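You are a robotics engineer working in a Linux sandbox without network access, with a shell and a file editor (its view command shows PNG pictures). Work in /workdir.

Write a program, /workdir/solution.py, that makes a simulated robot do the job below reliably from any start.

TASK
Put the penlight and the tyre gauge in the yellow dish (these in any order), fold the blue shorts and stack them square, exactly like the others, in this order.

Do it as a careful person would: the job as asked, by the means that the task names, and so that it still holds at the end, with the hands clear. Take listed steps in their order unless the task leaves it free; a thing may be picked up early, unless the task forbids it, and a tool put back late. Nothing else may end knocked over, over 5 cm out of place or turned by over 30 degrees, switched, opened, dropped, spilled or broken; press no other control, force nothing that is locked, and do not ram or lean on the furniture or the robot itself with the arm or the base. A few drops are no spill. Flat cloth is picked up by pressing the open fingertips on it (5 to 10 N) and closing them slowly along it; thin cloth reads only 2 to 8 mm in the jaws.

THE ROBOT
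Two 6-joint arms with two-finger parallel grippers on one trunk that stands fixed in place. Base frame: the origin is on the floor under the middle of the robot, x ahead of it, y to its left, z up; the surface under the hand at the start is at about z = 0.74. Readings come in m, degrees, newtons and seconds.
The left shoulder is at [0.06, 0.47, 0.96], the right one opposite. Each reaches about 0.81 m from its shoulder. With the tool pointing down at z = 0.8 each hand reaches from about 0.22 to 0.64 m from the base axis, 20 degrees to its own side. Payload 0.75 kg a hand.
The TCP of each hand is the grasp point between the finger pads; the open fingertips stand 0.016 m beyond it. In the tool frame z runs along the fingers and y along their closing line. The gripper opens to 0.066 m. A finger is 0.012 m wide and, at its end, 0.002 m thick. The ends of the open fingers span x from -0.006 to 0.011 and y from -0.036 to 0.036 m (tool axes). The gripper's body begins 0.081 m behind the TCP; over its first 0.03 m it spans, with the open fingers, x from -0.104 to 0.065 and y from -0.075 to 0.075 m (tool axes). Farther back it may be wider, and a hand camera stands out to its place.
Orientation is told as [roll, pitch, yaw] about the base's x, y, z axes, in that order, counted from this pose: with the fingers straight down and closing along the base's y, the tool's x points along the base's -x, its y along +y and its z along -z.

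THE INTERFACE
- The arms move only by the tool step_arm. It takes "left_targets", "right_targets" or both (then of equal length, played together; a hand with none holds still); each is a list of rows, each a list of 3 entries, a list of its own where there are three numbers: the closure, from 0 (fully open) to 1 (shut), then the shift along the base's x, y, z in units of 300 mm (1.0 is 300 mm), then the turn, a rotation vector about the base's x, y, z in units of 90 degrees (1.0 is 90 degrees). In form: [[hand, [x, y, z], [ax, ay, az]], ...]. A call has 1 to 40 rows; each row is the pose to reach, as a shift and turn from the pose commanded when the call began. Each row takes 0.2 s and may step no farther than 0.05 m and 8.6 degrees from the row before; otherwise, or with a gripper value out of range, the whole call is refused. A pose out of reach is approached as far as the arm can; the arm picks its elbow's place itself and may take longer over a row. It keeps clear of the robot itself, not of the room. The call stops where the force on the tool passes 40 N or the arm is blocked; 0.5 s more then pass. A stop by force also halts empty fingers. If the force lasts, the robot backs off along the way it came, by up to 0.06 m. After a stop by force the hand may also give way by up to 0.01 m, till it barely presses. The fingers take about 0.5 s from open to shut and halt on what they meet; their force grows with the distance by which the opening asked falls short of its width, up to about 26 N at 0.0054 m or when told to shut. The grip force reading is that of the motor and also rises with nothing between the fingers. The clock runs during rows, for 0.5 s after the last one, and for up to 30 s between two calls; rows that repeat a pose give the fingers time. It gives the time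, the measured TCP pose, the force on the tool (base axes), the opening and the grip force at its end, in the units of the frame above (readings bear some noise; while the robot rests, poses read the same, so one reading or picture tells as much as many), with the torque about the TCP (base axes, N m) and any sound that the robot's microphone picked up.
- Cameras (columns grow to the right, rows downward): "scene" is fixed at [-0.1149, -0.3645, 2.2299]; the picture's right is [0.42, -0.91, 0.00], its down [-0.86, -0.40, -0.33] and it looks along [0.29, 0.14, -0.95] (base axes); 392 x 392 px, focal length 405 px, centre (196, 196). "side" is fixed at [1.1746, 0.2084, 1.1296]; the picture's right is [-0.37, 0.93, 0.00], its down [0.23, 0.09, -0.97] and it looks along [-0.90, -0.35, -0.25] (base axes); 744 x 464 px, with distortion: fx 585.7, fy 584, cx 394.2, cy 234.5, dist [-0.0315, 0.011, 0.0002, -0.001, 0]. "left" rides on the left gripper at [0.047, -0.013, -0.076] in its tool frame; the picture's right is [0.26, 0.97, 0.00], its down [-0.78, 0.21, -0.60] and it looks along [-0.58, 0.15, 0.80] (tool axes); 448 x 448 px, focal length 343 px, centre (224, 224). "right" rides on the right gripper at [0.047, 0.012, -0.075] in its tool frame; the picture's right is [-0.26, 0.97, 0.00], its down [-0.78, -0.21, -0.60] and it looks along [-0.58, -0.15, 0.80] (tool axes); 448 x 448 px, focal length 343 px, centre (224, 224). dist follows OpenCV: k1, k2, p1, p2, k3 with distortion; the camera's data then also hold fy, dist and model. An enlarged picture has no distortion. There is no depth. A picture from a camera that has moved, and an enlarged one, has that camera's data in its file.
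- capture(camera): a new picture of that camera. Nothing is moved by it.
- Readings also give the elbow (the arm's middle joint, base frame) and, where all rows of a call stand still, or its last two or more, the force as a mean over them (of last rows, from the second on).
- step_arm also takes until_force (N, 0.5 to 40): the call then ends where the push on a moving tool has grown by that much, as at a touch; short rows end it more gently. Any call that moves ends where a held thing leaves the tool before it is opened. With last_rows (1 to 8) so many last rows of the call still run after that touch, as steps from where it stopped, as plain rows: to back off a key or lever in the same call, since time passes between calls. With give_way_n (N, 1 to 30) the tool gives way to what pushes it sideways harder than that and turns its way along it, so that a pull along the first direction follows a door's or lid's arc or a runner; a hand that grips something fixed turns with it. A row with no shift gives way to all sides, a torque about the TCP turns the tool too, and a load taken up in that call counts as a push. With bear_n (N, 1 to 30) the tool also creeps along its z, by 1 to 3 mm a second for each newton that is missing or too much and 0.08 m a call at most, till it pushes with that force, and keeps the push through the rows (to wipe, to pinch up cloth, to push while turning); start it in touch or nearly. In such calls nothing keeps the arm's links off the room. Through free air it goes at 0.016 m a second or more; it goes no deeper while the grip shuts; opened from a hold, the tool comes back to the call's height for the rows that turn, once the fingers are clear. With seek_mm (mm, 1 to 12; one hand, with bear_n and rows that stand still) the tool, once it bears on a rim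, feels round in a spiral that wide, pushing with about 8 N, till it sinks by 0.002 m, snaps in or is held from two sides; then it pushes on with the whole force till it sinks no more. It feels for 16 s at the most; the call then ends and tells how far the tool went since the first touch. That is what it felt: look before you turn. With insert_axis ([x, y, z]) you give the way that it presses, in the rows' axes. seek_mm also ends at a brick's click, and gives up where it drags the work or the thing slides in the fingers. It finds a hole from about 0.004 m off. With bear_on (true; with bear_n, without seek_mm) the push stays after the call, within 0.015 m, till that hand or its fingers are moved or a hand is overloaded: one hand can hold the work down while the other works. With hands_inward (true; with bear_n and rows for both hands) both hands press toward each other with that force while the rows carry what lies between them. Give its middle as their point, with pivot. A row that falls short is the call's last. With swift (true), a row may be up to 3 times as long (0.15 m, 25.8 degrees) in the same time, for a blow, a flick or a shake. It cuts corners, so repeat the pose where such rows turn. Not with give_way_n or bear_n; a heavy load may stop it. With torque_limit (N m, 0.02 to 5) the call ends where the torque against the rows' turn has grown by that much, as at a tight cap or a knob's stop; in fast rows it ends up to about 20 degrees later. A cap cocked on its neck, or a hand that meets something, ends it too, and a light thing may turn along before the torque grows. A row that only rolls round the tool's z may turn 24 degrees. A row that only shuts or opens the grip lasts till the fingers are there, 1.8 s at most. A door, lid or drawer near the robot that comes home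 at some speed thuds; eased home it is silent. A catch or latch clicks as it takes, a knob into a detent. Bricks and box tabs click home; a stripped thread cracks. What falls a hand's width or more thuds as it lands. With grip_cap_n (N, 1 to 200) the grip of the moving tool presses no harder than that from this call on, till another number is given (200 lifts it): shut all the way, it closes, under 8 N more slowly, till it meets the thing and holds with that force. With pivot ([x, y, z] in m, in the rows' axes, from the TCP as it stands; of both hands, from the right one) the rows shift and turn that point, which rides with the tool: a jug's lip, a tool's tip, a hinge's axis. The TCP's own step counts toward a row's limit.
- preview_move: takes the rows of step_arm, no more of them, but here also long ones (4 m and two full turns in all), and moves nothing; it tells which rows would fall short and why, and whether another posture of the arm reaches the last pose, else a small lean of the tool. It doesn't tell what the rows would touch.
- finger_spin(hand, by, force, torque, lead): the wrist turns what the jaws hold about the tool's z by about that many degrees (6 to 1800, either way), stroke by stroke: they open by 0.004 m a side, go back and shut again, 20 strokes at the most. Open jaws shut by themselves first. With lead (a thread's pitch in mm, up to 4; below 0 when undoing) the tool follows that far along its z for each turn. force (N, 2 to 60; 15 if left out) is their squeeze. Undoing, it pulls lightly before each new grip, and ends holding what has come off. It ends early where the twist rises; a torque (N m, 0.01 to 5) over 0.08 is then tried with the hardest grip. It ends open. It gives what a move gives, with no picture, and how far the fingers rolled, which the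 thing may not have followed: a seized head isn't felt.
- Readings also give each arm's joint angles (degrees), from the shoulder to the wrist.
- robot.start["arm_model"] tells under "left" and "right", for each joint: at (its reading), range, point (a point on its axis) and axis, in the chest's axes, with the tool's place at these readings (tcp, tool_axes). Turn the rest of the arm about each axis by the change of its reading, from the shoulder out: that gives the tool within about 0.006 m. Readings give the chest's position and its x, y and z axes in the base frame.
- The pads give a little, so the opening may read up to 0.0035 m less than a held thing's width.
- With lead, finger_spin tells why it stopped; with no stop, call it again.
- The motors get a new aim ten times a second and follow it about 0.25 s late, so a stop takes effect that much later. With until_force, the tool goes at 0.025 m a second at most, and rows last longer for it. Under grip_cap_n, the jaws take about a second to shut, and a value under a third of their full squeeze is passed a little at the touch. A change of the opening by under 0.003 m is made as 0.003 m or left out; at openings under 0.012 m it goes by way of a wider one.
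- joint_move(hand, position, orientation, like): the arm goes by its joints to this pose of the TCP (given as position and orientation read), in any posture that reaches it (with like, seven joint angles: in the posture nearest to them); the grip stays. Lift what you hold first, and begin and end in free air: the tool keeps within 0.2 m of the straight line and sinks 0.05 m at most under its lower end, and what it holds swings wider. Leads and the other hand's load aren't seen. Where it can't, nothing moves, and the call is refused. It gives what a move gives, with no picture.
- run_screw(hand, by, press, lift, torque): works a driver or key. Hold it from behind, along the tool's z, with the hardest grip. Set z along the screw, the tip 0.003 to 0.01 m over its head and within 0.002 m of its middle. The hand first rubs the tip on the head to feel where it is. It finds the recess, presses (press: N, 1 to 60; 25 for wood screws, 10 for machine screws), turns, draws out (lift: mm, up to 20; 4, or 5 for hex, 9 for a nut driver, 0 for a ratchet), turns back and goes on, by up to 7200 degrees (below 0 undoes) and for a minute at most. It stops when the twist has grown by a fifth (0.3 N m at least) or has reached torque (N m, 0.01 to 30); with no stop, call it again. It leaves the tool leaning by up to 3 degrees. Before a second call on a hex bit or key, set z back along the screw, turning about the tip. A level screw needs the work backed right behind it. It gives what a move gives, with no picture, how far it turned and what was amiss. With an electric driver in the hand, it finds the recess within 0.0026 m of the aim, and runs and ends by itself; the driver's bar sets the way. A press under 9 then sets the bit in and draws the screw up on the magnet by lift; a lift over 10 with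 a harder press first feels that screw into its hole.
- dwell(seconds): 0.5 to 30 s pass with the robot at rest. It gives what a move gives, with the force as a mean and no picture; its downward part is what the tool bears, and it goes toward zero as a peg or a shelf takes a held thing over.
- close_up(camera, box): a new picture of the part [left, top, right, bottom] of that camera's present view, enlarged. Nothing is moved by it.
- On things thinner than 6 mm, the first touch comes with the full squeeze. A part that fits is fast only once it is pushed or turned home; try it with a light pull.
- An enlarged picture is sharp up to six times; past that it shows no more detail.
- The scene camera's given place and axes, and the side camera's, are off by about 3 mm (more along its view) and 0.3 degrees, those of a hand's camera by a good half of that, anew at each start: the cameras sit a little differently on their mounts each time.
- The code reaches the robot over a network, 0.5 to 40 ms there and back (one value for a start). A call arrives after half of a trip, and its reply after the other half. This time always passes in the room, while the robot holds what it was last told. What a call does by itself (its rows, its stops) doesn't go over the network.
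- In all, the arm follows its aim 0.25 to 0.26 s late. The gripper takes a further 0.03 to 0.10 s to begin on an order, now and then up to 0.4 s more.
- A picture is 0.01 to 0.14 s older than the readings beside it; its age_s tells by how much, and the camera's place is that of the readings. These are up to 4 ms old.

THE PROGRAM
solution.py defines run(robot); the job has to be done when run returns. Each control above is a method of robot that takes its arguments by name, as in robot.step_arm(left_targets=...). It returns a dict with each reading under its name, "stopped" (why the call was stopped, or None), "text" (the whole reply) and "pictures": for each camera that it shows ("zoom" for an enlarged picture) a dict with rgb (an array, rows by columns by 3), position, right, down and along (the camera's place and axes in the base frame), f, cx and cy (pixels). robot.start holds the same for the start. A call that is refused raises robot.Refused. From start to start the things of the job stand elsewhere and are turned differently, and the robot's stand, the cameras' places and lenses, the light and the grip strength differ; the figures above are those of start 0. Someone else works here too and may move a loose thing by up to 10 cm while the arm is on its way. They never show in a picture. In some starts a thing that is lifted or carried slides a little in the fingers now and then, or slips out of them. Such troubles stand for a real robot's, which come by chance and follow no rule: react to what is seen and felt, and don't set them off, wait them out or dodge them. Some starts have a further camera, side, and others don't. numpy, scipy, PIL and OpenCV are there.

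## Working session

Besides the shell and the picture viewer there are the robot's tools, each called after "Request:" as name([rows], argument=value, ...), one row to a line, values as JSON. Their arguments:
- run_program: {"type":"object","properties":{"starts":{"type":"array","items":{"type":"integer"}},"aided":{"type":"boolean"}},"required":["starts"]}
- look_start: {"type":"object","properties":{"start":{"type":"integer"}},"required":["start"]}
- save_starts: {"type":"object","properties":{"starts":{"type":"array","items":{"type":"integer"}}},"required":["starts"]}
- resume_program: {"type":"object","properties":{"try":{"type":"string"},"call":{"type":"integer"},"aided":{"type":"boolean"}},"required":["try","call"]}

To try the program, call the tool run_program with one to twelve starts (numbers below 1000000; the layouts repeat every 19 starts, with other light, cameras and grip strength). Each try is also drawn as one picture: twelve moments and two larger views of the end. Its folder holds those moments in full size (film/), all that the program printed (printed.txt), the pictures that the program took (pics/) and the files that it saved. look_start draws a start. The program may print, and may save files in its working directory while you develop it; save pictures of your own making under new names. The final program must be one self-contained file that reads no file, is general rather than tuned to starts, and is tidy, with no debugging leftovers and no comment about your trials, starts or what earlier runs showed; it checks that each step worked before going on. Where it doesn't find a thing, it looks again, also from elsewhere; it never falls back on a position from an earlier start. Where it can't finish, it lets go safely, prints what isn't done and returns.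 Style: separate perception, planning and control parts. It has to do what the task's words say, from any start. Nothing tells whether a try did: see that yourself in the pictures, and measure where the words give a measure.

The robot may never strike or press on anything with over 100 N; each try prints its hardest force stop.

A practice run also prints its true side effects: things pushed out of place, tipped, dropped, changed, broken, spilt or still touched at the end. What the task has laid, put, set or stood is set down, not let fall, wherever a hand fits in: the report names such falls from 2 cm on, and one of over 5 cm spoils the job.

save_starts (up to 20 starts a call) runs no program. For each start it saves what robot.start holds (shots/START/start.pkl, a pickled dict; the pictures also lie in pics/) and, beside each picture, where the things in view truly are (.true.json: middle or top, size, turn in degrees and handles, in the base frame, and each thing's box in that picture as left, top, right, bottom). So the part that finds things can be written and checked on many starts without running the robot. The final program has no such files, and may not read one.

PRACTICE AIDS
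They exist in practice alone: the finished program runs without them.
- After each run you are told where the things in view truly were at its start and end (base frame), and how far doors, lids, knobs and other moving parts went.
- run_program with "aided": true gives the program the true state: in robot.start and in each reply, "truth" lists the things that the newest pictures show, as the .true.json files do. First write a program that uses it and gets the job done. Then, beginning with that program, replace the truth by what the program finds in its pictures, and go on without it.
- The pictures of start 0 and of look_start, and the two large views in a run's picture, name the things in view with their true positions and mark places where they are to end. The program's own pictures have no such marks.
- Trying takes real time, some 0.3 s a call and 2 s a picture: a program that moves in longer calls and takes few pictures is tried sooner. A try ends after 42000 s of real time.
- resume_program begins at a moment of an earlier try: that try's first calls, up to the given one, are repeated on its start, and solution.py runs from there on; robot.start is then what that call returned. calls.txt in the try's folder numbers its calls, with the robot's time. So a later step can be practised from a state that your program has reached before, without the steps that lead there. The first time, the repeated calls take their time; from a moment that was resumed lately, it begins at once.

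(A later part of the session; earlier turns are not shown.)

```bash
cd /workdir && cat src/a_geometry.py src/a_plans.py
```

```text
"""Puts the penlight and the tyre gauge in the dish, then folds the shorts onto their pile."""
from collections import namedtuple

import cv2
import numpy as np
from scipy import ndimage, optimize
from scipy.spatial.transform import Rotation

# ----------------------------------------------------------------------------
# Geometry
# ----------------------------------------------------------------------------

TABLE = 0.74
HANDS = ("left", "right")
SIDE = {"left": 1.0, "right": -1.0}
SHOULDER = {"left": np.array([0.06, 0.47, 0.96]), "right": np.array([0.06, -0.47, 0.96])}
UPPER_ARM, FOREARM, WRIST = 0.306, 0.300, 0.200
FINGERTIP = 0.016
FULL_OPENING = 0.066
DOWN = np.diag([-1.0, 1.0, -1.0])
UP = np.array([0.0, 0.0, 1.0])

# Folded shorts, from the corner where both folds meet; the waistband lies ahead and the legs' ends to the right.
FOLDED = np.array([(0, 0), (0.272, 0), (0.272, -0.19), (0.198, -0.21), (0.198, -0.30), (0.04, -0.285), (0, -0.267)])
PILE_TOP = TABLE + 0.032
LENGTH = 0.455
# Shorts halved lengthwise, from the waist end of the fold.
HALVED = np.array([(0, 0), (0.46, 0), (0.46, 0.30), (0.27, 0.275), (0.05, 0.20), (0, 0.19)])


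class Setback(Exception):
    """A step could not be done as planned."""


def unit(vector):
    vector = np.asarray(vector, float)
    return vector / max(np.linalg.norm(vector), 1e-9)


def heading(vector):
    return float(np.degrees(np.arctan2(vector[1], vector[0])))


def direction(angle):
    return np.array([np.cos(np.radians(angle)), np.sin(np.radians(angle))])


def left_of(vector):
    return np.array([-vector[1], vector[0]])


def wrapped(angle, period=360.0):
    return (angle + period / 2) % period - period / 2


def distance(a, b):
    return float(np.linalg.norm(np.asarray(a)[:2] - np.asarray(b)[:2]))


def at(point, z):
    return np.array([point[0], point[1], z], float)


def bearing(hand, point):
    """Direction in which the arm points when it reaches for this point."""
    return heading(np.asarray(point)[:2] - SHOULDER[hand][:2])


class Frame(namedtuple("Frame", "origin angle")):
    """A place and heading on the table; local points are (ahead, to the left)."""

    def world(self, points):
        ahead = direction(self.angle)
        return np.asarray(self.origin) + np.asarray(points, float) @ np.array([ahead, left_of(ahead)])

    def local(self, points):
        ahead = direction(self.angle)
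        return (np.asarray(points, float)[..., :2] - self.origin) @ np.array([ahead, left_of(ahead)]).T


def along_outline(corners, spacing=0.006):
    """Points at even spacing round a polygon."""
    return np.vstack([np.linspace(a, b, max(int(distance(a, b) / spacing), 1), endpoint=False)
                      for a, b in zip(corners, np.roll(corners, -1, axis=0))])


def rectangle(length, width):
    return np.array([(-1, -1), (1, -1), (1, 1), (-1, 1)]) * (length / 2, width / 2)


def tool_axes(yaw, tilt=0.0, towards=0.0):
    """Tool turned by yaw, whose fingers then lean by tilt towards a heading. Takes arrays."""
    yaw, tilt, towards = np.radians(np.broadcast_arrays(yaw, tilt, towards))
    zero = np.zeros_like(yaw, float)
    lean = Rotation.from_rotvec(np.stack([tilt * np.sin(towards), -tilt * np.cos(towards), zero], -1))
    turn = Rotation.from_rotvec(np.stack([zero, zero, yaw], -1))
    return (lean * turn).as_matrix() @ DOWN


def yaw_of(axes):
    """The tool's turn about the vertical, apart from its lean."""
    _, _, z, w = Rotation.from_matrix(axes @ DOWN).as_quat()
    return wrapped(2 * np.degrees(np.arctan2(z, w)))


def tilt_of(axes):
    """How far the tool leans about its closing line."""
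    return -np.degrees(np.arcsin(axes[2, 0]))


def angle_between(axes, other):
    trace = np.sum(axes * other, axis=(-1, -2))
    return np.degrees(np.arccos(np.clip((trace - 1) / 2, -1, 1)))


# ----------------------------------------------------------------------------
# Planning: poses that the arms can take
# ----------------------------------------------------------------------------

Goal = namedtuple("Goal", "position axes closure", defaults=(None, None, None))
Posture = namedtuple("Posture", "slack roll elbow wrist")

# Balls (x, y, z, radius in the tool frame) that enclose a gripper.
GRIPPER_BALLS = np.array([
    [0, 0, -0.01, 0.030], [0, 0, -0.05, 0.040], [0, 0.05, -0.095, 0.035], [0, -0.05, -0.095, 0.035],
    [0.04, 0, -0.095, 0.030], [-0.08, 0, -0.11, 0.040], [0, 0, -0.14, 0.050], [0, 0, -0.20, 0.050]])
BODY_CORNERS = np.array([(x, y, -0.081) for x, y in ((-0.104, 0.03), (-0.104, -0.03), (0.065, 0), (0, 0.075), (0, -0.075))])
PLATFORM_EDGE = 0.185


def posture(hand, position, axes):
    """The arm's elbow and wrist at a tool pose, and how many degrees are left to its nearest limit."""
    wrist = np.asarray(position) - WRIST * axes[..., 2]
    offset = wrist - SHOULDER[hand]
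    out, up = np.hypot(offset[..., 0], offset[..., 1]), offset[..., 2]
    stretch = np.hypot(out, up)
    cosine = (UPPER_ARM ** 2 + stretch ** 2 - FOREARM ** 2) / (2 * UPPER_ARM * stretch)
    upper = np.arctan2(out, up) - np.arccos(np.clip(cosine, -1, 1))
    fore = np.arctan2(out - UPPER_ARM * np.sin(upper), up - UPPER_ARM * np.cos(upper))
    radial = offset * [1, 1, 0] / out[..., None]
    across = np.cross(UP, radial)
    along = radial * np.sin(fore)[..., None] + UP * np.cos(fore)[..., None]
    local = np.stack([np.cross(across, along), across, along], -2) @ axes
    bend = np.degrees(np.arccos(np.clip(local[..., 2, 2], -1, 1)))
    twist = np.degrees(np.arctan2(local[..., 1, 2], local[..., 0, 2]))
    roll = np.degrees(np.arctan2(local[..., 2, 1], -local[..., 2, 0]))
    shoulder = np.degrees(upper) - 11.3
    slack = np.min([(0.603 - stretch) / 0.002, 70 - shoulder, 175 - np.degrees(fore) + shoulder,
                    126 - bend, bend - 12, 110 - np.abs(twist), 168 - np.abs(roll)], axis=0)
    elbow = SHOULDER[hand] + UPPER_ARM * (radial * np.sin(upper)[..., None] + UP * np.cos(upper)[..., None])
    return Posture(slack, roll, elbow, wrist)


def arm_balls(hand, position, axes):
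    _, _, elbow, wrist = posture(hand, position, axes)
    centres = [position + axes @ ball[:3] for ball in GRIPPER_BALLS]
    centres += [wrist + share * (elbow - wrist) for share in (0.2, 0.4, 0.6, 0.8)]
    return np.stack(centres, -2), np.append(GRIPPER_BALLS[:, 3], [0.045] * 4)


def clearance(left_position, left_axes, right_position, right_axes):
    """Free space between the arms, for each left orientation (rows) and each right one (columns)."""
    left, radii = arm_balls("left", left_position, left_axes)
    right, _ = arm_balls("right", right_position, right_axes)
    gaps = np.linalg.norm(left[:, None, :, None] - right[None, :, None, :], axis=-1)
    return (gaps - radii[:, None] - radii).min(axis=(2, 3))


SHARES = (0.2, 0.4, 0.6, 0.8)
LEANS = np.array([(0, 0)] + [(tilt, towards) for tilt in range(5, 100, 5) for towards in range(0, 360, 15)], float)


def blend(start, end, share):
    """The pose a share of the way between two others."""
    turn = Rotation.from_matrix(end.axes @ start.axes.T).as_rotvec()
    return Goal(start.position + share * (end.position - start.position),
                Rotation.from_rotvec(share * turn).as_matrix() @ start.axes)


def carry_options(hand, position, yaw, lean=(0.0, 0.0), before=None):
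    """Orientations that reach a position in free air, with their costs."""
    turns = np.repeat([0.0, -15, 15, -35, 35], len(LEANS))
    leans = np.tile(LEANS, (5, 1))
    axes = tool_axes(yaw + turns, leans[:, 0], leans[:, 1])
    wanted = tool_axes(yaw, *lean)
    cost = angle_between(axes, wanted) + 0.5 * np.abs(turns)
    slack = posture(hand, position, axes).slack
    cost += 2.0 * np.clip(7 - slack, 0, None)
    if before is not None:
        cost += 0.25 * angle_between(axes, before.axes)
        on_the_way = [posture(hand, *blend(before, Goal(position, axes), share)[:2]).slack for share in SHARES]
        cost += 1.5 * np.clip(4 - np.min(on_the_way, axis=0), 0, 20)
    usable = (slack > 1) & (lowest_body_height(position, axes) > TABLE + 0.012)
    return axes[usable], cost[usable]


def body_corners(position, axes):
    """Corners of the gripper's body where it begins, behind the fingers."""
    return np.asarray(position)[..., None, :] + BODY_CORNERS @ np.swapaxes(axes, -1, -2)


def lowest_body_height(position, axes):
    return body_corners(position, axes)[..., 2].min(axis=-1)


def pinch_options(hand, point, line, freedom, later_turn=0.0, tilt=0.0):
    """Orientations with level fingertips on a point, closing within freedom of a line, with their costs."""
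    turns, flips, tilts = (grid.ravel() for grid in np.meshgrid(
        np.arange(-freedom, freedom + 1, 5.0), (0.0, 180.0), np.arange(-48, 49, 4.0)))
    yaws = line - 90 + turns + flips
    axes = tool_axes(yaws, tilts, yaws)
    tcp = np.asarray(point) - FINGERTIP * axes[..., 2]
    slack = np.min([posture(hand, tcp + rise * UP, axes).slack for rise in (-0.02, 0.07)], axis=0)
    cost = np.abs(turns) + 0.5 * np.abs(tilts - tilt) + 0.05 * np.abs(wrapped(yaws - bearing(hand, point)))
    cost += 1.5 * np.clip(8 - slack, 0, None)
    room = body_corners(tcp, axes)[..., 0].min(axis=-1) - PLATFORM_EDGE
    cost += 600 * np.clip(0.008 - room, 0, None) + 100 * (room < 0)
    usable = (slack > 1) & (lowest_body_height(tcp, axes) > point[2] + 0.012)
    usable &= np.abs(posture(hand, tcp, axes).roll - later_turn) < 165
    return axes[usable], cost[usable]


def path_options(hand, points, way=None):
    """Orientations in which the fingertips can follow a path, with their costs; to push, they point the way."""
    leans = LEANS[LEANS[:, 0] <= 55]
    axes = tool_axes(np.mean([bearing(hand, point) for point in points]), leans[:, 0], leans[:, 1])
    tools = [point - FINGERTIP * axes[..., 2] for point in points]
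    slack = np.min([posture(hand, tool + rise * UP, axes).slack for tool in tools for rise in (-0.02, 0.06)], axis=0)
    room = np.min([body_corners(tool, axes)[..., 0].min(axis=-1) for tool in tools], axis=0) - PLATFORM_EDGE
    body = body_corners(tools[0], axes) - points[0]
    usable = (slack > 1) & (room > 0) & (body[..., 2].min(axis=-1) > 0.012)
    cost = leans[:, 0]
    if way is not None:
        lead = np.degrees(np.arctan2(axes[:, :2, 2] @ way, -axes[:, 2, 2]))
        usable &= (lead > 12) & (body[..., 2].min(axis=-1) > 0.03) & ((body[..., :2] @ way < 0) | (body[..., 2] > 0.075)).all(axis=-1)
        cost = 0.2 * cost + np.clip(30 - lead, 0, None)
    return axes[usable], (cost + 3 * np.clip(8 - slack, 0, None))[usable]


def choose_orientations(positions, options, gap=0.02):
    """The cheapest orientation for each hand, such that the arms keep apart."""
    for hand, (axes, _) in options.items():
        if not len(axes):
            raise Setback(f"the {hand} hand does not reach {np.round(positions[hand], 2)}")
    for stride in (1, 4, 16):
        best = {hand: np.argsort(cost)[:60 * stride:stride] for hand, (_, cost) in options.items()}
        left, right = (options[hand][0][best[hand]] for hand in HANDS)
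        free = clearance(positions["left"], left, positions["right"], right)
        cost = options["left"][1][best["left"]][:, None] + options["right"][1][best["right"]]
        cost = cost + 400 * np.clip(2 * gap - free, 0, None) + np.where(free > gap, 0, np.inf)
        if np.isfinite(cost.min()):
            row, column = np.unravel_index(np.argmin(cost), cost.shape)
            return {"left": left[row], "right": right[column]}
    raise Setback("the hands would meet")


def arc(hand, start, end, bulge=0.0):
    """Points on the way between two others, round the shoulder."""
    radii, bearings = ([measure(point) for point in (start, end)] for measure in (
        lambda point: distance(point, SHOULDER[hand]), lambda point: bearing(hand, point)))
    return [SHOULDER[hand][:2] + (np.interp(share, (0, 1), radii) + bulge * np.sin(np.pi * share))
            * direction(np.interp(share, (0, 1), bearings)) for share in SHARES]


def poses_along(hand, start, goal, points, height):
    """Poses that lead from one pose to another by way of points, at a height at least."""
    ends = (start, goal)
    bearings = [bearing(hand, pose.position) for pose in ends]
    rolls = [posture(hand, pose.position, pose.axes).roll for pose in ends]
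    turn = wrapped(yaw_of(goal.axes) - yaw_of(start.axes))
    turn += 360 * np.round((bearings[1] - bearings[0] - rolls[1] + rolls[0] - turn) / 360)
    poses = []
    for share, point in zip(SHARES, points):
        position = at(point, max(height, np.interp(share, (0, 1), [pose.position[2] for pose in ends])))
        fingers = (1 - share) * start.axes[:, 2] + share * goal.axes[:, 2]
        lean = (np.degrees(np.arctan2(np.linalg.norm(fingers[:2]), -fingers[2])), heading(fingers))
        axes, cost = carry_options(hand, position, yaw_of(start.axes) + share * turn, lean)
        if not len(axes):
            raise Setback(f"the {hand} hand finds no way to {np.round(goal.position, 2)}")
        poses.append(Goal(position, axes[np.argmin(cost)], goal.closure))
    return poses + [goal._replace(position=at(goal.position, max(goal.position[2], height - 0.05))), goal]


def free_ways(starts, goals):
    """Poses for each hand that has a goal, on a way that keeps clear of the other hand."""
    choices = []
    for height, bulge in ((0.16, 0.0), (0.17, -0.08), (0.10, 0.03), (0.08, 0.08)):
        ways = {hand: poses_along(hand, starts[hand], goal, arc(hand, starts[hand].position, goal.position, bulge),
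                                  TABLE + height) for hand, goal in goals.items()}
        waypoints = [dict(zip(ways, poses)) for poses in zip(*ways.values())]
        pairs = [[{**starts, **waypoint}[hand] for hand in HANDS] for waypoint in waypoints]
        choices.append((min(clearance(left.position, left.axes[None], right.position, right.axes[None]).item()
                            for left, right in pairs), waypoints))
        if choices[-1][0] > 0.02:
            break
    return max(choices, key=lambda choice: choice[0])[1]


# ----------------------------------------------------------------------------
# Planning: places for the rigid things
# ----------------------------------------------------------------------------

def touches(box, point, margin):
    return bool((np.abs(box.frame.local(point)) < np.array([box.length, box.width]) / 2 + margin).all())


def lies_in(thing, dish):
    ends = thing.frame.world([(-thing.length / 2, 0), (thing.length / 2, 0)])
    return all(touches(dish, end, -0.005) for end in ends)


def picking_hand(thing):
    return "right" if distance(thing.frame.origin, SHOULDER["right"]) < 0.595 else "left"


def relay_place(table, tray, neighbour):
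    """A free place near the table's edge that both hands reach."""
    places = [np.array([max(table.near + x, 0.275), y]) for x in (0.06, 0.09, 0.12) for y in np.arange(-0.1, 0.06, 0.02)]

    def cost(place):
        crowding = 0.3 * (touches(tray, place, 0.06) + touches(neighbour, place, 0.06))
        return max(distance(place, SHOULDER["left"]), distance(place, SHOULDER["right"]) + 0.02) + crowding

    return Frame(min(places, key=cost), 90.0)


def way_past(tray, start, end):
    """Points on the straight way between two others, drawn towards the robot where the tray stands in it."""
    points = [(start + share * (end - start))[:2] for share in SHARES]
    for point in points:
        while touches(tray, point, 0.05) and point[0] > 0.25:
            point[0] -= 0.01
    return points


def tray_aside(table, tray):
    """The nearest place for the tray that leaves room for the shorts and keeps them in the left hand's reach."""
    rim = Frame(np.zeros(2), tray.frame.angle).world(along_outline(rectangle(tray.length, tray.width), 0.02))
    steps = np.stack(np.meshgrid(np.arange(0, 0.36, 0.01), np.arange(0, 0.36, 0.01)), -1).reshape(-1, 2)
    places = tray.frame.origin + steps
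    x, y = np.moveaxis(places[:, None] + rim, -1, 0)
    in_the_way = np.maximum(0.29 - y, np.minimum(0.43 - y, table.front + 0.33 - x)).max(axis=1)
    off_table = y.max(axis=1) - (table.left - 0.01)
    too_far = np.linalg.norm(places - SHOULDER["left"][:2], axis=1) - 0.70
    cost = np.linalg.norm(steps, axis=1) + np.clip([5 * in_the_way, 20 * off_table, 20 * too_far], 0, None).sum(axis=0)
    return places[np.argmin(cost)]


def place_in_dish(dish, neighbour):
    """Where a thing goes in the dish's frame: beside its neighbour, if that lies there."""
    side = np.sign(dish.frame.local(neighbour.frame.origin)[1]) if lies_in(neighbour, dish) else 1.0
    return np.array([0.0, -0.017 * side])


# ----------------------------------------------------------------------------
# Planning: the cloth's way
# ----------------------------------------------------------------------------

FAR_REACH = 0.71


def leftmost_reach(x, reach=FAR_REACH):
    """How far to the left the right hand gets at this distance ahead."""
    return SHOULDER["right"][1] + np.sqrt(max(reach ** 2 - (x - SHOULDER["right"][0]) ** 2, 0))


def room_ahead(frame, half_span, reach):
    """How far ahead of a frame both hands get, side by side."""
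    rooms = []
    for hand in HANDS:
        behind, aside = frame.local(SHOULDER[hand]) - (0, SIDE[hand] * half_span)
        rooms.append(behind + np.sqrt(max(reach ** 2 - aside ** 2, 0)))
    return min(rooms)


def two_handed(frame, half_span, stations, yaws, ground=TABLE):
    """Places for both hands, side by side, at stations (ahead, height) of a frame."""
    return [{hand: (at(frame.world((ahead, SIDE[hand] * half_span)), ground + height), yaws[hand] + frame.angle)
             for hand in HANDS} for ahead, height in stations]


def outward_lay(hems, waist):
    """Stations that draw the hanging shorts away from the robot; what does not fit in between is laid in a pleat."""
    stations = [(hems, LENGTH + 0.07), (hems + 0.01, LENGTH - 0.01), (hems + 0.12, LENGTH - 0.055), (hems + 0.25, 0.30)]
    if waist - hems < LENGTH - 0.03:
        stations.append((waist - 0.22, 0.21))
    return stations + [(waist - 0.035, 0.055), (waist, 0.035)]


def inward_lay(drop, start):
    """Stations that brush the edge of hanging cloth over the ground and then draw it down towards the robot."""
    return [(start, drop + 0.07), (start - 0.015, drop + 0.015), (start - 0.09, drop - 0.03), (0.04, 0.06), (0.0, 0.03)]


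# ----------------------------------------------------------------------------
# Planning: the pile's way
# ----------------------------------------------------------------------------

PILE_MIDDLE = np.array([0.13, -0.145])
PILE_GYRATION = 0.125


def pile_offset(frame, goal):
    """How far the pile's outline is from where it should be."""
    return np.linalg.norm(frame.world(FOLDED) - goal.world(FOLDED), axis=1).max()


def pile_aside(table, pile, dish, line):
    """Where the pile leaves room for the shorts when they lie along a line."""
    if pile.world(FOLDED)[:, 1].max() < line - 0.30:
        return pile
    behind_dish = dish.frame.origin[0] + dish.width / 2 + 0.035
    return Frame(np.array([max(pile.origin[0], behind_dish), max(line - 0.32, table.right + 0.30)]), 0.0)


def stacking_place(table, dish):
    """Where both hands reach over the pile, clear of the dish."""
    places = [Frame(np.array([x, 0.0]), 10.0) for x in max(table.near - 0.025, 0.26) + np.arange(0, 0.15, 0.01)]
    return next((place for place in places if not any(touches(dish, point, 0.015) for point in place.world(along_outline(FOLDED)))),
                places[0])


def pile_motions(angle, holds, paths, dish):
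    """While points of the pile follow paths: its last headings, how errors of heading grow, and how far it shoves the dish."""
    holds, paths = holds @ (1, 1j), paths @ (1, 1j)
    arms = holds - PILE_MIDDLE @ (1, 1j)
    angles, growth = [np.radians(angle) + np.zeros(len(holds))], 0.0
    for step in np.diff(paths).T:
        moment = step * np.conj(arms * np.exp(1j * angles[-1])) / (PILE_GYRATION ** 2 + np.abs(arms) ** 2)
        angles.append(angles[-1] + moment.imag)
        growth = growth - moment.real
    angles = np.stack(angles, axis=1)
    rim = dish.frame.world(along_outline(rectangle(dish.length, dish.width), 0.05)) @ (1, 1j)
    local = (rim - paths[..., None]) * np.exp(-1j * angles[..., None]) + holds[:, None, None]
    overlap = np.minimum(local.real + 0.02, 0.175 - np.abs(local.imag + 0.15)).max(axis=-1)
    return np.degrees(angles[:, -1]), np.exp(growth), overlap


def plan_drag(frame, goal, dish):
    """The path for a fingertip on the pile that brings it closest to a goal, past the dish."""
    spots = [(x, y) for x in np.arange(0.035, 0.24, 0.025) for y in -np.arange(0.035, 0.26, 0.025) if x < 0.17 or y > -0.16]
    bends = [(0.5, 0.0)] + [(share, bulge) for share in (0.15, 0.5, 0.85) for bulge in (0.04, 0.08, 0.14)]
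    holds = np.repeat(spots, len(bends), axis=0)
    shares, bulges = np.tile(bends, (len(spots), 1)).T[..., None]
    starts, ends = frame.world(holds), goal.world(holds)
    vias = starts + shares * (ends - starts) + bulges * (1, 0)
    paths = np.concatenate([np.linspace(starts, vias, 10, endpoint=False, axis=1), np.linspace(vias, ends, 11, axis=1)], axis=1)
    angles, growth, overlap = pile_motions(frame.angle, holds, paths, dish)
    shove = (overlap.max(axis=1) - overlap[:, [0, -1]].max(axis=1).clip(0, 0.02)).clip(0)
    reach = np.linalg.norm(paths - SHOULDER["right"][:2], axis=-1).max(axis=1)
    cost = np.abs(angles - goal.angle) + 2 * growth + 30 * bulges[:, 0] + 1500 * shove
    cost += 30 * (reach - 0.58).clip(0) + 3000 * (reach - FAR_REACH).clip(0)
    best = np.argmin(cost)
    return [starts[best], vias[best], ends[best]]


Push = namedtuple("Push", "hand side hold start way length")
# Places on the pile's sides, each with the heading that leads into the pile.
PUSH_SPOTS = ([(x, 0, -90) for x in np.arange(0.03, 0.24, 0.025)] + [(0, -y, 0) for y in np.arange(0.045, 0.23, 0.025)]
              + [(0.272, -y, 180) for y in (0.045, 0.095, 0.145)] + [(x, -0.29, 90) for x in (0.07, 0.1, 0.13, 0.16)])
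PUSHES = np.array([(*spot, skew, length) for spot in PUSH_SPOTS for skew in (-15, 0, 15)
                   for length in (0.008, 0.018, 0.035, 0.06, 0.1, 0.15)])
PUSH_RUN_UP = 0.035
PUSH_HEIGHT = TABLE + 0.008


def wrist_reach(hand, points, headings):
    """How far from the shoulder the wrist has to be for pushes with the fingers pointing their way."""
    offsets = (points - SHOULDER[hand][:2]) @ (1, 1j)
    leans = headings + wrapped(np.angle(offsets, deg=True) - headings).clip(-65, 65)
    return np.abs(offsets - 0.135 * np.exp(1j * np.radians(leans)))


def turned(points, angles):
    products = points @ (1, 1j) * np.exp(1j * np.radians(angles))
    return np.stack([products.real, products.imag], axis=-1)


def pile_misses(origins, angles, goal):
    """How badly poses of the pile miss a goal; what lies beyond it is hard to draw back."""
    offsets = origins + turned(PILE_MIDDLE, angles) - goal.world(PILE_MIDDLE)
    gaps = np.linalg.norm(offsets, axis=-1)
    return gaps + 3 * (gaps - 0.015).clip(0, 0.04) + offsets[..., 0].clip(0) + 0.002 * np.abs(angles - goal.angle)


def first_push(frame, goal, dish, barred, depth=8, breadth=80):
    """Searches for a series of pushes that takes the pile to a goal past the dish, and gives the first one's number or -1."""
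    origins, angles, costs, firsts = frame.origin[None], np.array([frame.angle]), np.zeros(1), None
    ranking = [(pile_misses(*frame, goal) - 0.003, -1)]
    for _ in range(depth):
        states, moves = (grid.ravel() for grid in np.indices((len(angles), len(PUSHES))))
        holds, (sides, skews, lengths) = PUSHES[moves, :2], PUSHES[moves, 2:].T
        headings = angles[states] + sides + skews
        starts, ways = origins[states] + turned(holds, angles[states]), direction(headings).T
        run_ups, ends = starts - PUSH_RUN_UP * ways, starts + lengths[:, None] * ways
        reach = np.min([np.maximum(wrist_reach(hand, run_ups, headings), wrist_reach(hand, ends, headings)) for hand in HANDS], axis=0)
        angles, _, overlap = pile_motions(angles[states], holds, np.linspace(starts, ends, 5, axis=1), dish)
        origins, firsts = ends - turned(holds, angles), moves if firsts is None else firsts[states]
        misses = pile_misses(origins, angles, goal)
        costs = costs[states] + 0.003 + 0.03 * misses + 0.00005 * np.abs(skews) + 0.3 * (reach - 0.57).clip(0)
        costs += 3 * (overlap[:, 1:].max(axis=1) + 0.12 * lengths - overlap[:, 0].clip(0.016)).clip(0)
        blocked = (np.abs(dish.frame.local(run_ups)) < np.array([dish.length, dish.width]) / 2 + 0.025).all(axis=1)
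        blocked |= (reach > 0.585) | (run_ups[:, 0] < PLATFORM_EDGE + 0.05) | (origins[:, 0] < min(frame.origin[0], 0.26) - 0.02)
        costs += 10 * (blocked | np.isin(firsts, barred))
        order = np.argsort(costs + misses)
        ranking.append(((costs + misses)[order[0]], firsts[order[0]]))
        cells = np.rint(np.column_stack([origins[order] / 0.035, angles[order] / 10])) @ (1, 1e3, 1e6)
        kept = order[np.sort(np.unique(cells, return_index=True)[1])[:breadth]]
        origins, angles, costs, firsts = origins[kept], angles[kept], costs[kept], firsts[kept]
    return min(ranking)[1]


def plan_push(frame, goal, dish):
    """The next push towards a goal that a hand can make, or None."""
    barred = []
    for _ in range(25):
        barred.append(first_push(frame, goal, dish, barred))
        if barred[-1] < 0:
            break
        x, y, side, skew, length = PUSHES[barred[-1]]
        start, way = frame.world((x, y)), direction(frame.angle + side + skew)
        path = [at(start + step * way, PUSH_HEIGHT) for step in (-PUSH_RUN_UP, length)]
        costs = {hand: path_options(hand, path, way)[1].min(initial=np.inf) for hand in HANDS}
        hand = min(costs, key=costs.get)
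        if np.isfinite(costs[hand]):
            return Push(hand, side, np.array([x, y]), start, way, length)
    return None
```

```bash
cd /workdir && cat src/b_perception.py src/b_cloth.py
```

```text
# ----------------------------------------------------------------------------
# Perception
# ----------------------------------------------------------------------------

Box = namedtuple("Box", "frame length width")
Table = namedtuple("Table", "near left right front")
Look = namedtuple("Look", "colour height length width")

LOOKS = {
    "penlight": Look("red", 0.018, 0.066, 0.024),
    "tyre gauge": Look("green", 0.016, 0.069, 0.024),
    "dish": Look("yellow", 0.025, 0.150, 0.104),
}
TRAY_HEIGHT = 0.045

COLOURS = {
    "blue": lambda red, green, blue: blue - red > 0.16 * (blue + 10),
    "red": lambda red, green, blue: red > 1.65 * np.maximum(green, blue) + 5,
    "green": lambda red, green, blue: green > 1.17 * np.maximum(red, blue) + 3,
    "yellow": lambda red, green, blue: (blue < 0.66 * np.minimum(red, green)) & (green > 0.6 * red) & (red > 80),
}
# Corners of a wedge that encloses a finger, from its inner face in the tool frame.
FINGER = np.array([(x, y, z) for z, xs, ys in ((0.017, (-0.007, 0.012), (-0.001, 0.004)),
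                                               (-0.055, (-0.028, 0.028), (-0.001, 0.028))) for x in xs for y in ys])
HELD_THING = np.array([(x, y, z) for x in (-0.05, 0.05) for y in (-0.015, 0.015) for z in (-0.006, 0.016)])


def project(picture, points):
    """Pixels (column, row) of points in the base frame, and their depths."""
    offset = np.asarray(points, float) - picture["position"]
    depth = offset @ picture["along"]
    scale = picture["f"] / np.maximum(depth, 1e-3)
    return np.stack([picture["cx"] + scale * (offset @ picture["right"]),
                     picture["cy"] + scale * (offset @ picture["down"])], -1), depth


def gripper_silhouette(picture, position, axes, opening, holding):
    """The pixels of a hand camera's picture that its own fingers cover, and the thing that they hold."""
    covered = np.zeros(picture["rgb"].shape[:2], np.uint8)
    for corners in [(FINGER + (0, opening / 2, 0)) * (1, side, 1) for side in (1, -1)] + [HELD_THING] * holding:
        pixels, _ = project(picture, position + corners @ axes.T)
        cv2.fillConvexPoly(covered, cv2.convexHull(pixels.astype(np.int32)), 1)
    return covered


class TopView:
    """A picture laid out on a level plane; columns run along x and rows along y."""

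    def __init__(self, picture, centre, half, z=TABLE, cell=0.002, covered=None):
        self.picture, self.cell, self.z = picture, cell, z
        self.eye = np.asarray(picture["position"])
        self.centre = np.asarray(centre, float)[:2]
        self.origin = self.centre - half
        steps = np.arange(int(2 * half / cell) + 1) * cell
        xs, ys = np.meshgrid(self.origin[0] + steps, self.origin[1] + steps)
        self.points = np.stack([xs, ys], -1)
        pixels, depth = project(picture, np.stack([xs, ys, np.full_like(xs, z)], -1))
        pixels = (pixels - 0.5).astype(np.float32)
        rows, columns = picture["rgb"].shape[:2]
        self.framed = (depth > 0.02) & (pixels >= 0).all(-1) & (pixels <= (columns - 1, rows - 1)).all(-1)
        self.seen = self.framed if covered is None else self.framed & (cv2.remap(covered, pixels, None, cv2.INTER_NEAREST) == 0)
        self.rgb = cv2.remap(picture["rgb"].astype(np.float32), pixels, None, cv2.INTER_LINEAR,
                             borderMode=cv2.BORDER_REPLICATE)
        self.channels = np.moveaxis(cv2.GaussianBlur(self.rgb, (0, 0), 0.8), -1, 0)

    def world(self, pixels):
        return self.origin + np.asarray(pixels, float) * self.cell

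    def pixels(self, points):
        return (np.asarray(points, float)[..., :2] - self.origin) / self.cell

    def sample(self, image, points):
        columns, rows = np.moveaxis(np.clip(np.rint(self.pixels(points)).astype(int), 0, len(image) - 1), -1, 0)
        return image[rows, columns]

    def coloured(self, colour):
        return COLOURS[colour](*self.channels) & self.seen

    def warmth(self):
        red, _, blue = self.channels
        return (red - blue) / (red + blue + 10)

    def within(self, point, radius):
        return np.linalg.norm(self.points - np.asarray(point)[:2], axis=-1) < radius

    def grown(self, mask, margin):
        """The mask, widened by a margin or narrowed by a negative one."""
        if margin < 0:
            return ndimage.distance_transform_edt(mask) * self.cell > -margin
        return ndimage.distance_transform_edt(~mask) * self.cell <= margin if mask.any() else mask

    def area(self, mask):
        return mask.sum() * self.cell ** 2

    def beneath(self, depth):
        """Where the points at this depth under the plane appear."""
        return self.points + (self.eye[:2] - self.points) * depth / (self.eye[2] - self.z + depth)

    def behind(self, z):
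        """What the view's points hide, or show, on the plane at another height."""
        return self.points + (self.points - self.eye[:2]) * (self.z - z) / (self.eye[2] - self.z)

    def top_face(self, mask, height):
        """The silhouette of an upright thing without the sides that the camera sees."""
        return mask & self.sample(mask | ~self.seen, self.beneath(height))

    def box(self, mask):
        """The smallest rectangle round a patch, headed along its length."""
        centre, sides, angle = cv2.minAreaRect(np.argwhere(mask)[:, ::-1].astype(np.float32))
        frame = Frame(self.world(centre), wrapped(angle + (90 if sides[1] > sides[0] else 0), 180))
        return Box(frame, (max(sides) + 1) * self.cell, (min(sides) + 1) * self.cell)


def largest_patch(mask):
    labels, count = ndimage.label(mask)
    return labels == 1 + np.argmax(np.bincount(labels.ravel())[1:]) if count else mask


def fit_outline(view, mask, corners, guesses, hidden=None):
    """The frame in which an outline best matches a patch, and the mean distance between their edges."""
    clear = view.grown(view.seen if hidden is None else view.seen & ~hidden, -3 * view.cell)
    edge = (mask ^ ndimage.binary_erosion(mask)) & clear
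    if not edge.any():
        return guesses[0], np.inf
    gaps = ndimage.distance_transform_edt(~edge) * view.cell * np.where(mask, -1, 1) - view.cell / 2
    outline = along_outline(corners)
    middle = outline.mean(axis=0)

    def misfit(pose, shown):
        points = Frame(pose[:2], pose[2] * 500).world(outline[shown] - middle)
        return ndimage.map_coordinates(gaps, view.pixels(points).T[::-1], order=1, mode="nearest")

    def refined(frame):
        for _ in range(3):
            shown = view.sample(clear, frame.world(outline))
            if shown.sum() < 10:
                return frame, np.inf
            guess = np.array([*frame.world(middle), frame.angle / 500])
            fit = optimize.least_squares(lambda pose: np.append(misfit(pose, shown), 0.3 * (pose - guess)), guess,
                                         loss="soft_l1", f_scale=0.003, x_scale=0.01, max_nfev=25)
            frame = Frame(Frame(fit.x[:2], fit.x[2] * 500).world(-middle), wrapped(fit.x[2] * 500))
        return frame, float(np.abs(fit.fun).mean())

    return min(map(refined, guesses), key=lambda result: result[1])


def table_patch(view):
    """The table's top, with all that stands on it, and the warmth of its colour."""
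    warmth, brightness = view.warmth(), view.channels[0]
    ahead = view.seen & view.within((0.55, 0.0), 0.35) & (warmth > 0.04)
    usual = np.median(warmth[ahead])
    bare = view.seen & (np.abs(warmth - usual) < 0.5 * usual) & (brightness > 0.6 * np.median(brightness[ahead]))
    bare = largest_patch(view.grown(bare, -0.015))
    hull = cv2.convexHull(np.argwhere(view.grown(bare, 0.015))[:, ::-1].astype(np.int32))
    return cv2.fillConvexPoly(np.zeros(bare.shape, np.uint8), hull, 1) > 0, usual


def find_thing(view, name, allowed=True):
    """The rectangle round a thing that is known by its colour, or None unless it shows as a whole."""
    look = LOOKS[name]
    mask = view.coloured(look.colour) & allowed
    mask = mask & largest_patch(view.grown(mask, 0.006))
    mask = view.top_face(ndimage.binary_fill_holes(mask), look.height if name == "dish" else 0.0)
    if mask.sum() < 3:
        return None
    box = view.box(mask)
    whole = 0.8 * look.length < box.length < 1.4 * look.length and look.width - 0.012 < box.width < look.width + 0.025
    return box if whole else None


def refind_dish(view, dish):
    """The dish's frame from the hand that holds a thing over it, or None if it has gone."""
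    hidden = view.coloured("red") | ndimage.binary_fill_holes(view.coloured("green"))
    shown = view.seen & ~view.grown(hidden, 0.002)
    yellow = COLOURS["yellow"](*view.channels) & view.framed
    evidence = np.where(yellow, 1.0, -1.0 * shown).astype(np.float32)
    pull = 0.002 * np.linalg.norm(view.points - dish.frame.origin, axis=-1) / view.cell ** 2
    scores = []
    for turn in np.arange(-15, 16, 3.0):
        local = Frame(view.centre, dish.frame.angle + turn).local(view.points)
        inside = (np.abs(local) < (dish.length / 2, dish.width / 2)).all(axis=-1).astype(np.float32)
        score = cv2.filter2D(evidence, -1, inside, borderType=cv2.BORDER_CONSTANT) - pull
        scores.append((score.max(), Frame(view.points.reshape(-1, 2)[np.argmax(score)], dish.frame.angle + turn)))
    score, frame = max(scores, key=lambda entry: entry[0])
    return frame if view.area(yellow) > 0.0006 and score > 0.5 * yellow.sum() - pull.max() / 2 else None


def find_tray(view, table_warmth, on_table, known=None):
    """The rectangle of the tray's rim, or None."""
    grey = view.seen & on_table & (view.warmth() < 0.6 * table_warmth)
    core = largest_patch(view.grown(ndimage.binary_fill_holes(view.grown(grey, 0.004)), -0.03))
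    if not core.any():
        return None
    rim = view.top_face(view.grown(core, 0.026) | ~on_table, TRAY_HEIGHT) & view.grown(core, 0.03)
    box = view.box(rim)
    if known:
        corners = rectangle(known.length, known.width)
        box = known._replace(frame=fit_outline(view, rim, corners, [box.frame], view.grown(~on_table, 0.01))[0])
    return box if 0.15 < box.width < box.length < 0.4 else None


class Cameras:
    def __init__(self, robot, arms):
        self.robot, self.arms = robot, arms
        self.scene = self.picture("scene")

    def picture(self, camera):
        return self.robot.capture(camera=camera)["pictures"][camera]

    def overview(self):
        return TopView(self.picture("scene"), (0.6, 0.0), 1.1, TABLE + 0.01, 0.004)

    def top_view(self, centre, half, z=TABLE, cell=0.002):
        """The surroundings of a point, from an enlarged scene picture."""
        middle, depth = project(self.scene, at(centre, z))
        size = np.array(self.scene["rgb"].shape[1::-1])
        reach = min(half * self.scene["f"] / depth, size.min() // 2)
        middle = np.clip(middle, reach, size - reach)
        box = [int(value) for value in (*(middle - reach), *(middle + reach))]
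        return TopView(self.robot.close_up(camera="scene", box=box)["pictures"]["zoom"], centre, half, z, cell)

    def hand_view(self, hand, centre, half, z=TABLE, cell=0.001, holding=False):
        picture, arms = self.picture(hand), self.arms
        covered = gripper_silhouette(picture, arms.position(hand), arms.axes(hand), arms.opening(hand), holding)
        return TopView(picture, centre, half, z, cell, covered)


Tip = namedtuple("Tip", "point inward sharpness")


def cloth_tips(view, cloth, bare, radius=0.022):
    """Corners of the cloth's silhouette that stand out over bare ground."""
    size = int(radius / view.cell)
    disk = cv2.getStructuringElement(cv2.MORPH_ELLIPSE, (2 * size + 1,) * 2).astype(np.float32)
    cloth = view.grown(view.grown(cloth, -0.003), 0.003)
    share = cv2.filter2D((bare & ~cloth).astype(np.float32), -1, disk / disk.sum())
    share *= cloth & ~ndimage.binary_erosion(cloth)
    peaks = (share > 0.53) & (share < 0.8) & (share == ndimage.maximum_filter(share, 2 * size))
    return [Tip(point, unit(view.points[cloth & view.within(point, radius)].mean(axis=0) - point), sharpness)
            for point, sharpness in zip(view.points[peaks], share[peaks])]


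def tip_near(view, point, radius=0.03):
    """The cloth's corner close to where it is expected, or None."""
    cloth = view.coloured("blue")
    tips = cloth_tips(view, cloth, view.seen, 0.016)
    tips = [tip for tip in tips if distance(tip.point, point) < radius]
    return max(tips, key=lambda tip: tip.sharpness - 4 * distance(tip.point, point), default=None)


def run_end(view, mask, start, way, longest):
    """How far a patch goes on from a point in it."""
    steps = np.arange(0, longest, view.cell)
    inside = view.sample(mask, start + steps[:, None] * way)
    return longest if inside.all() else steps[np.argmin(inside)]


def inner_hem_corners(view, cloth, guess):
    """The corners of the left and right leg beside the gap between them, or None."""
    brightness = view.channels[2]
    size = int(0.014 / view.cell) | 1
    cloth = cloth & (brightness > 0.68 * ndimage.grey_closing(brightness, (size, size)))
    cloth = view.grown(view.grown(cloth, -0.003), 0.003)
    local = guess.local(view.points)
    across = cv2.morphologyEx(cloth.astype(np.uint8), cv2.MORPH_CLOSE, np.ones((int(0.08 / view.cell) | 1, 1), np.uint8),
                              borderType=cv2.BORDER_CONSTANT, borderValue=0) > 0
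    gap = across & ~cloth & view.seen & (np.abs(local[..., 1]) < 0.08) & (np.abs(local[..., 0]) < 0.14)
    labels, count = ndimage.label(ndimage.binary_dilation(gap))
    patches = [gap & (labels == label) for label in range(1, count + 1)]
    gap = max(patches, key=lambda patch: np.ptp(local[patch][:, 0]), default=None)
    if gap is None or np.ptp(local[gap][:, 0]) < 0.015:
        return None
    points = local[gap]
    end = points[:, 0].max()
    mouth = points[np.abs(points[:, 0] - max(end - 0.018, points[:, 0].min())) < 0.004]
    corners = []
    for side, edge in ((1, mouth[:, 1].max()), (-1, mouth[:, 1].min())):
        start = guess.world((mouth[0, 0], edge + side * 0.013))
        corners.append(guess.world((mouth[0, 0] + run_end(view, cloth, start, direction(guess.angle), 0.06), edge)))
    return np.array(corners)


def far_edge(view, cloth):
    """The middle and the heading of the cloth's farthest edge."""
    xs = view.points[..., 0]
    box = view.box(cloth & (xs > np.percentile(xs[cloth], 99) - 0.07))
    frame = Frame(box.frame.origin, wrapped(box.frame.angle + 90, 180))
    start = frame.world((-0.03, 0))
    return Frame(start + direction(frame.angle) * run_end(view, cloth, start, direction(frame.angle), 0.1), frame.angle)


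def fit_garment(view, mask, outline, angles, hidden=None):
    """Fits an outline to a patch of cloth, trying it at several headings."""
    centre = view.points[mask].mean(axis=0)
    middle = along_outline(outline).mean(axis=0)
    return fit_outline(view, mask, outline, [Frame(Frame(centre, angle).world(-middle), angle) for angle in angles], hidden)
```

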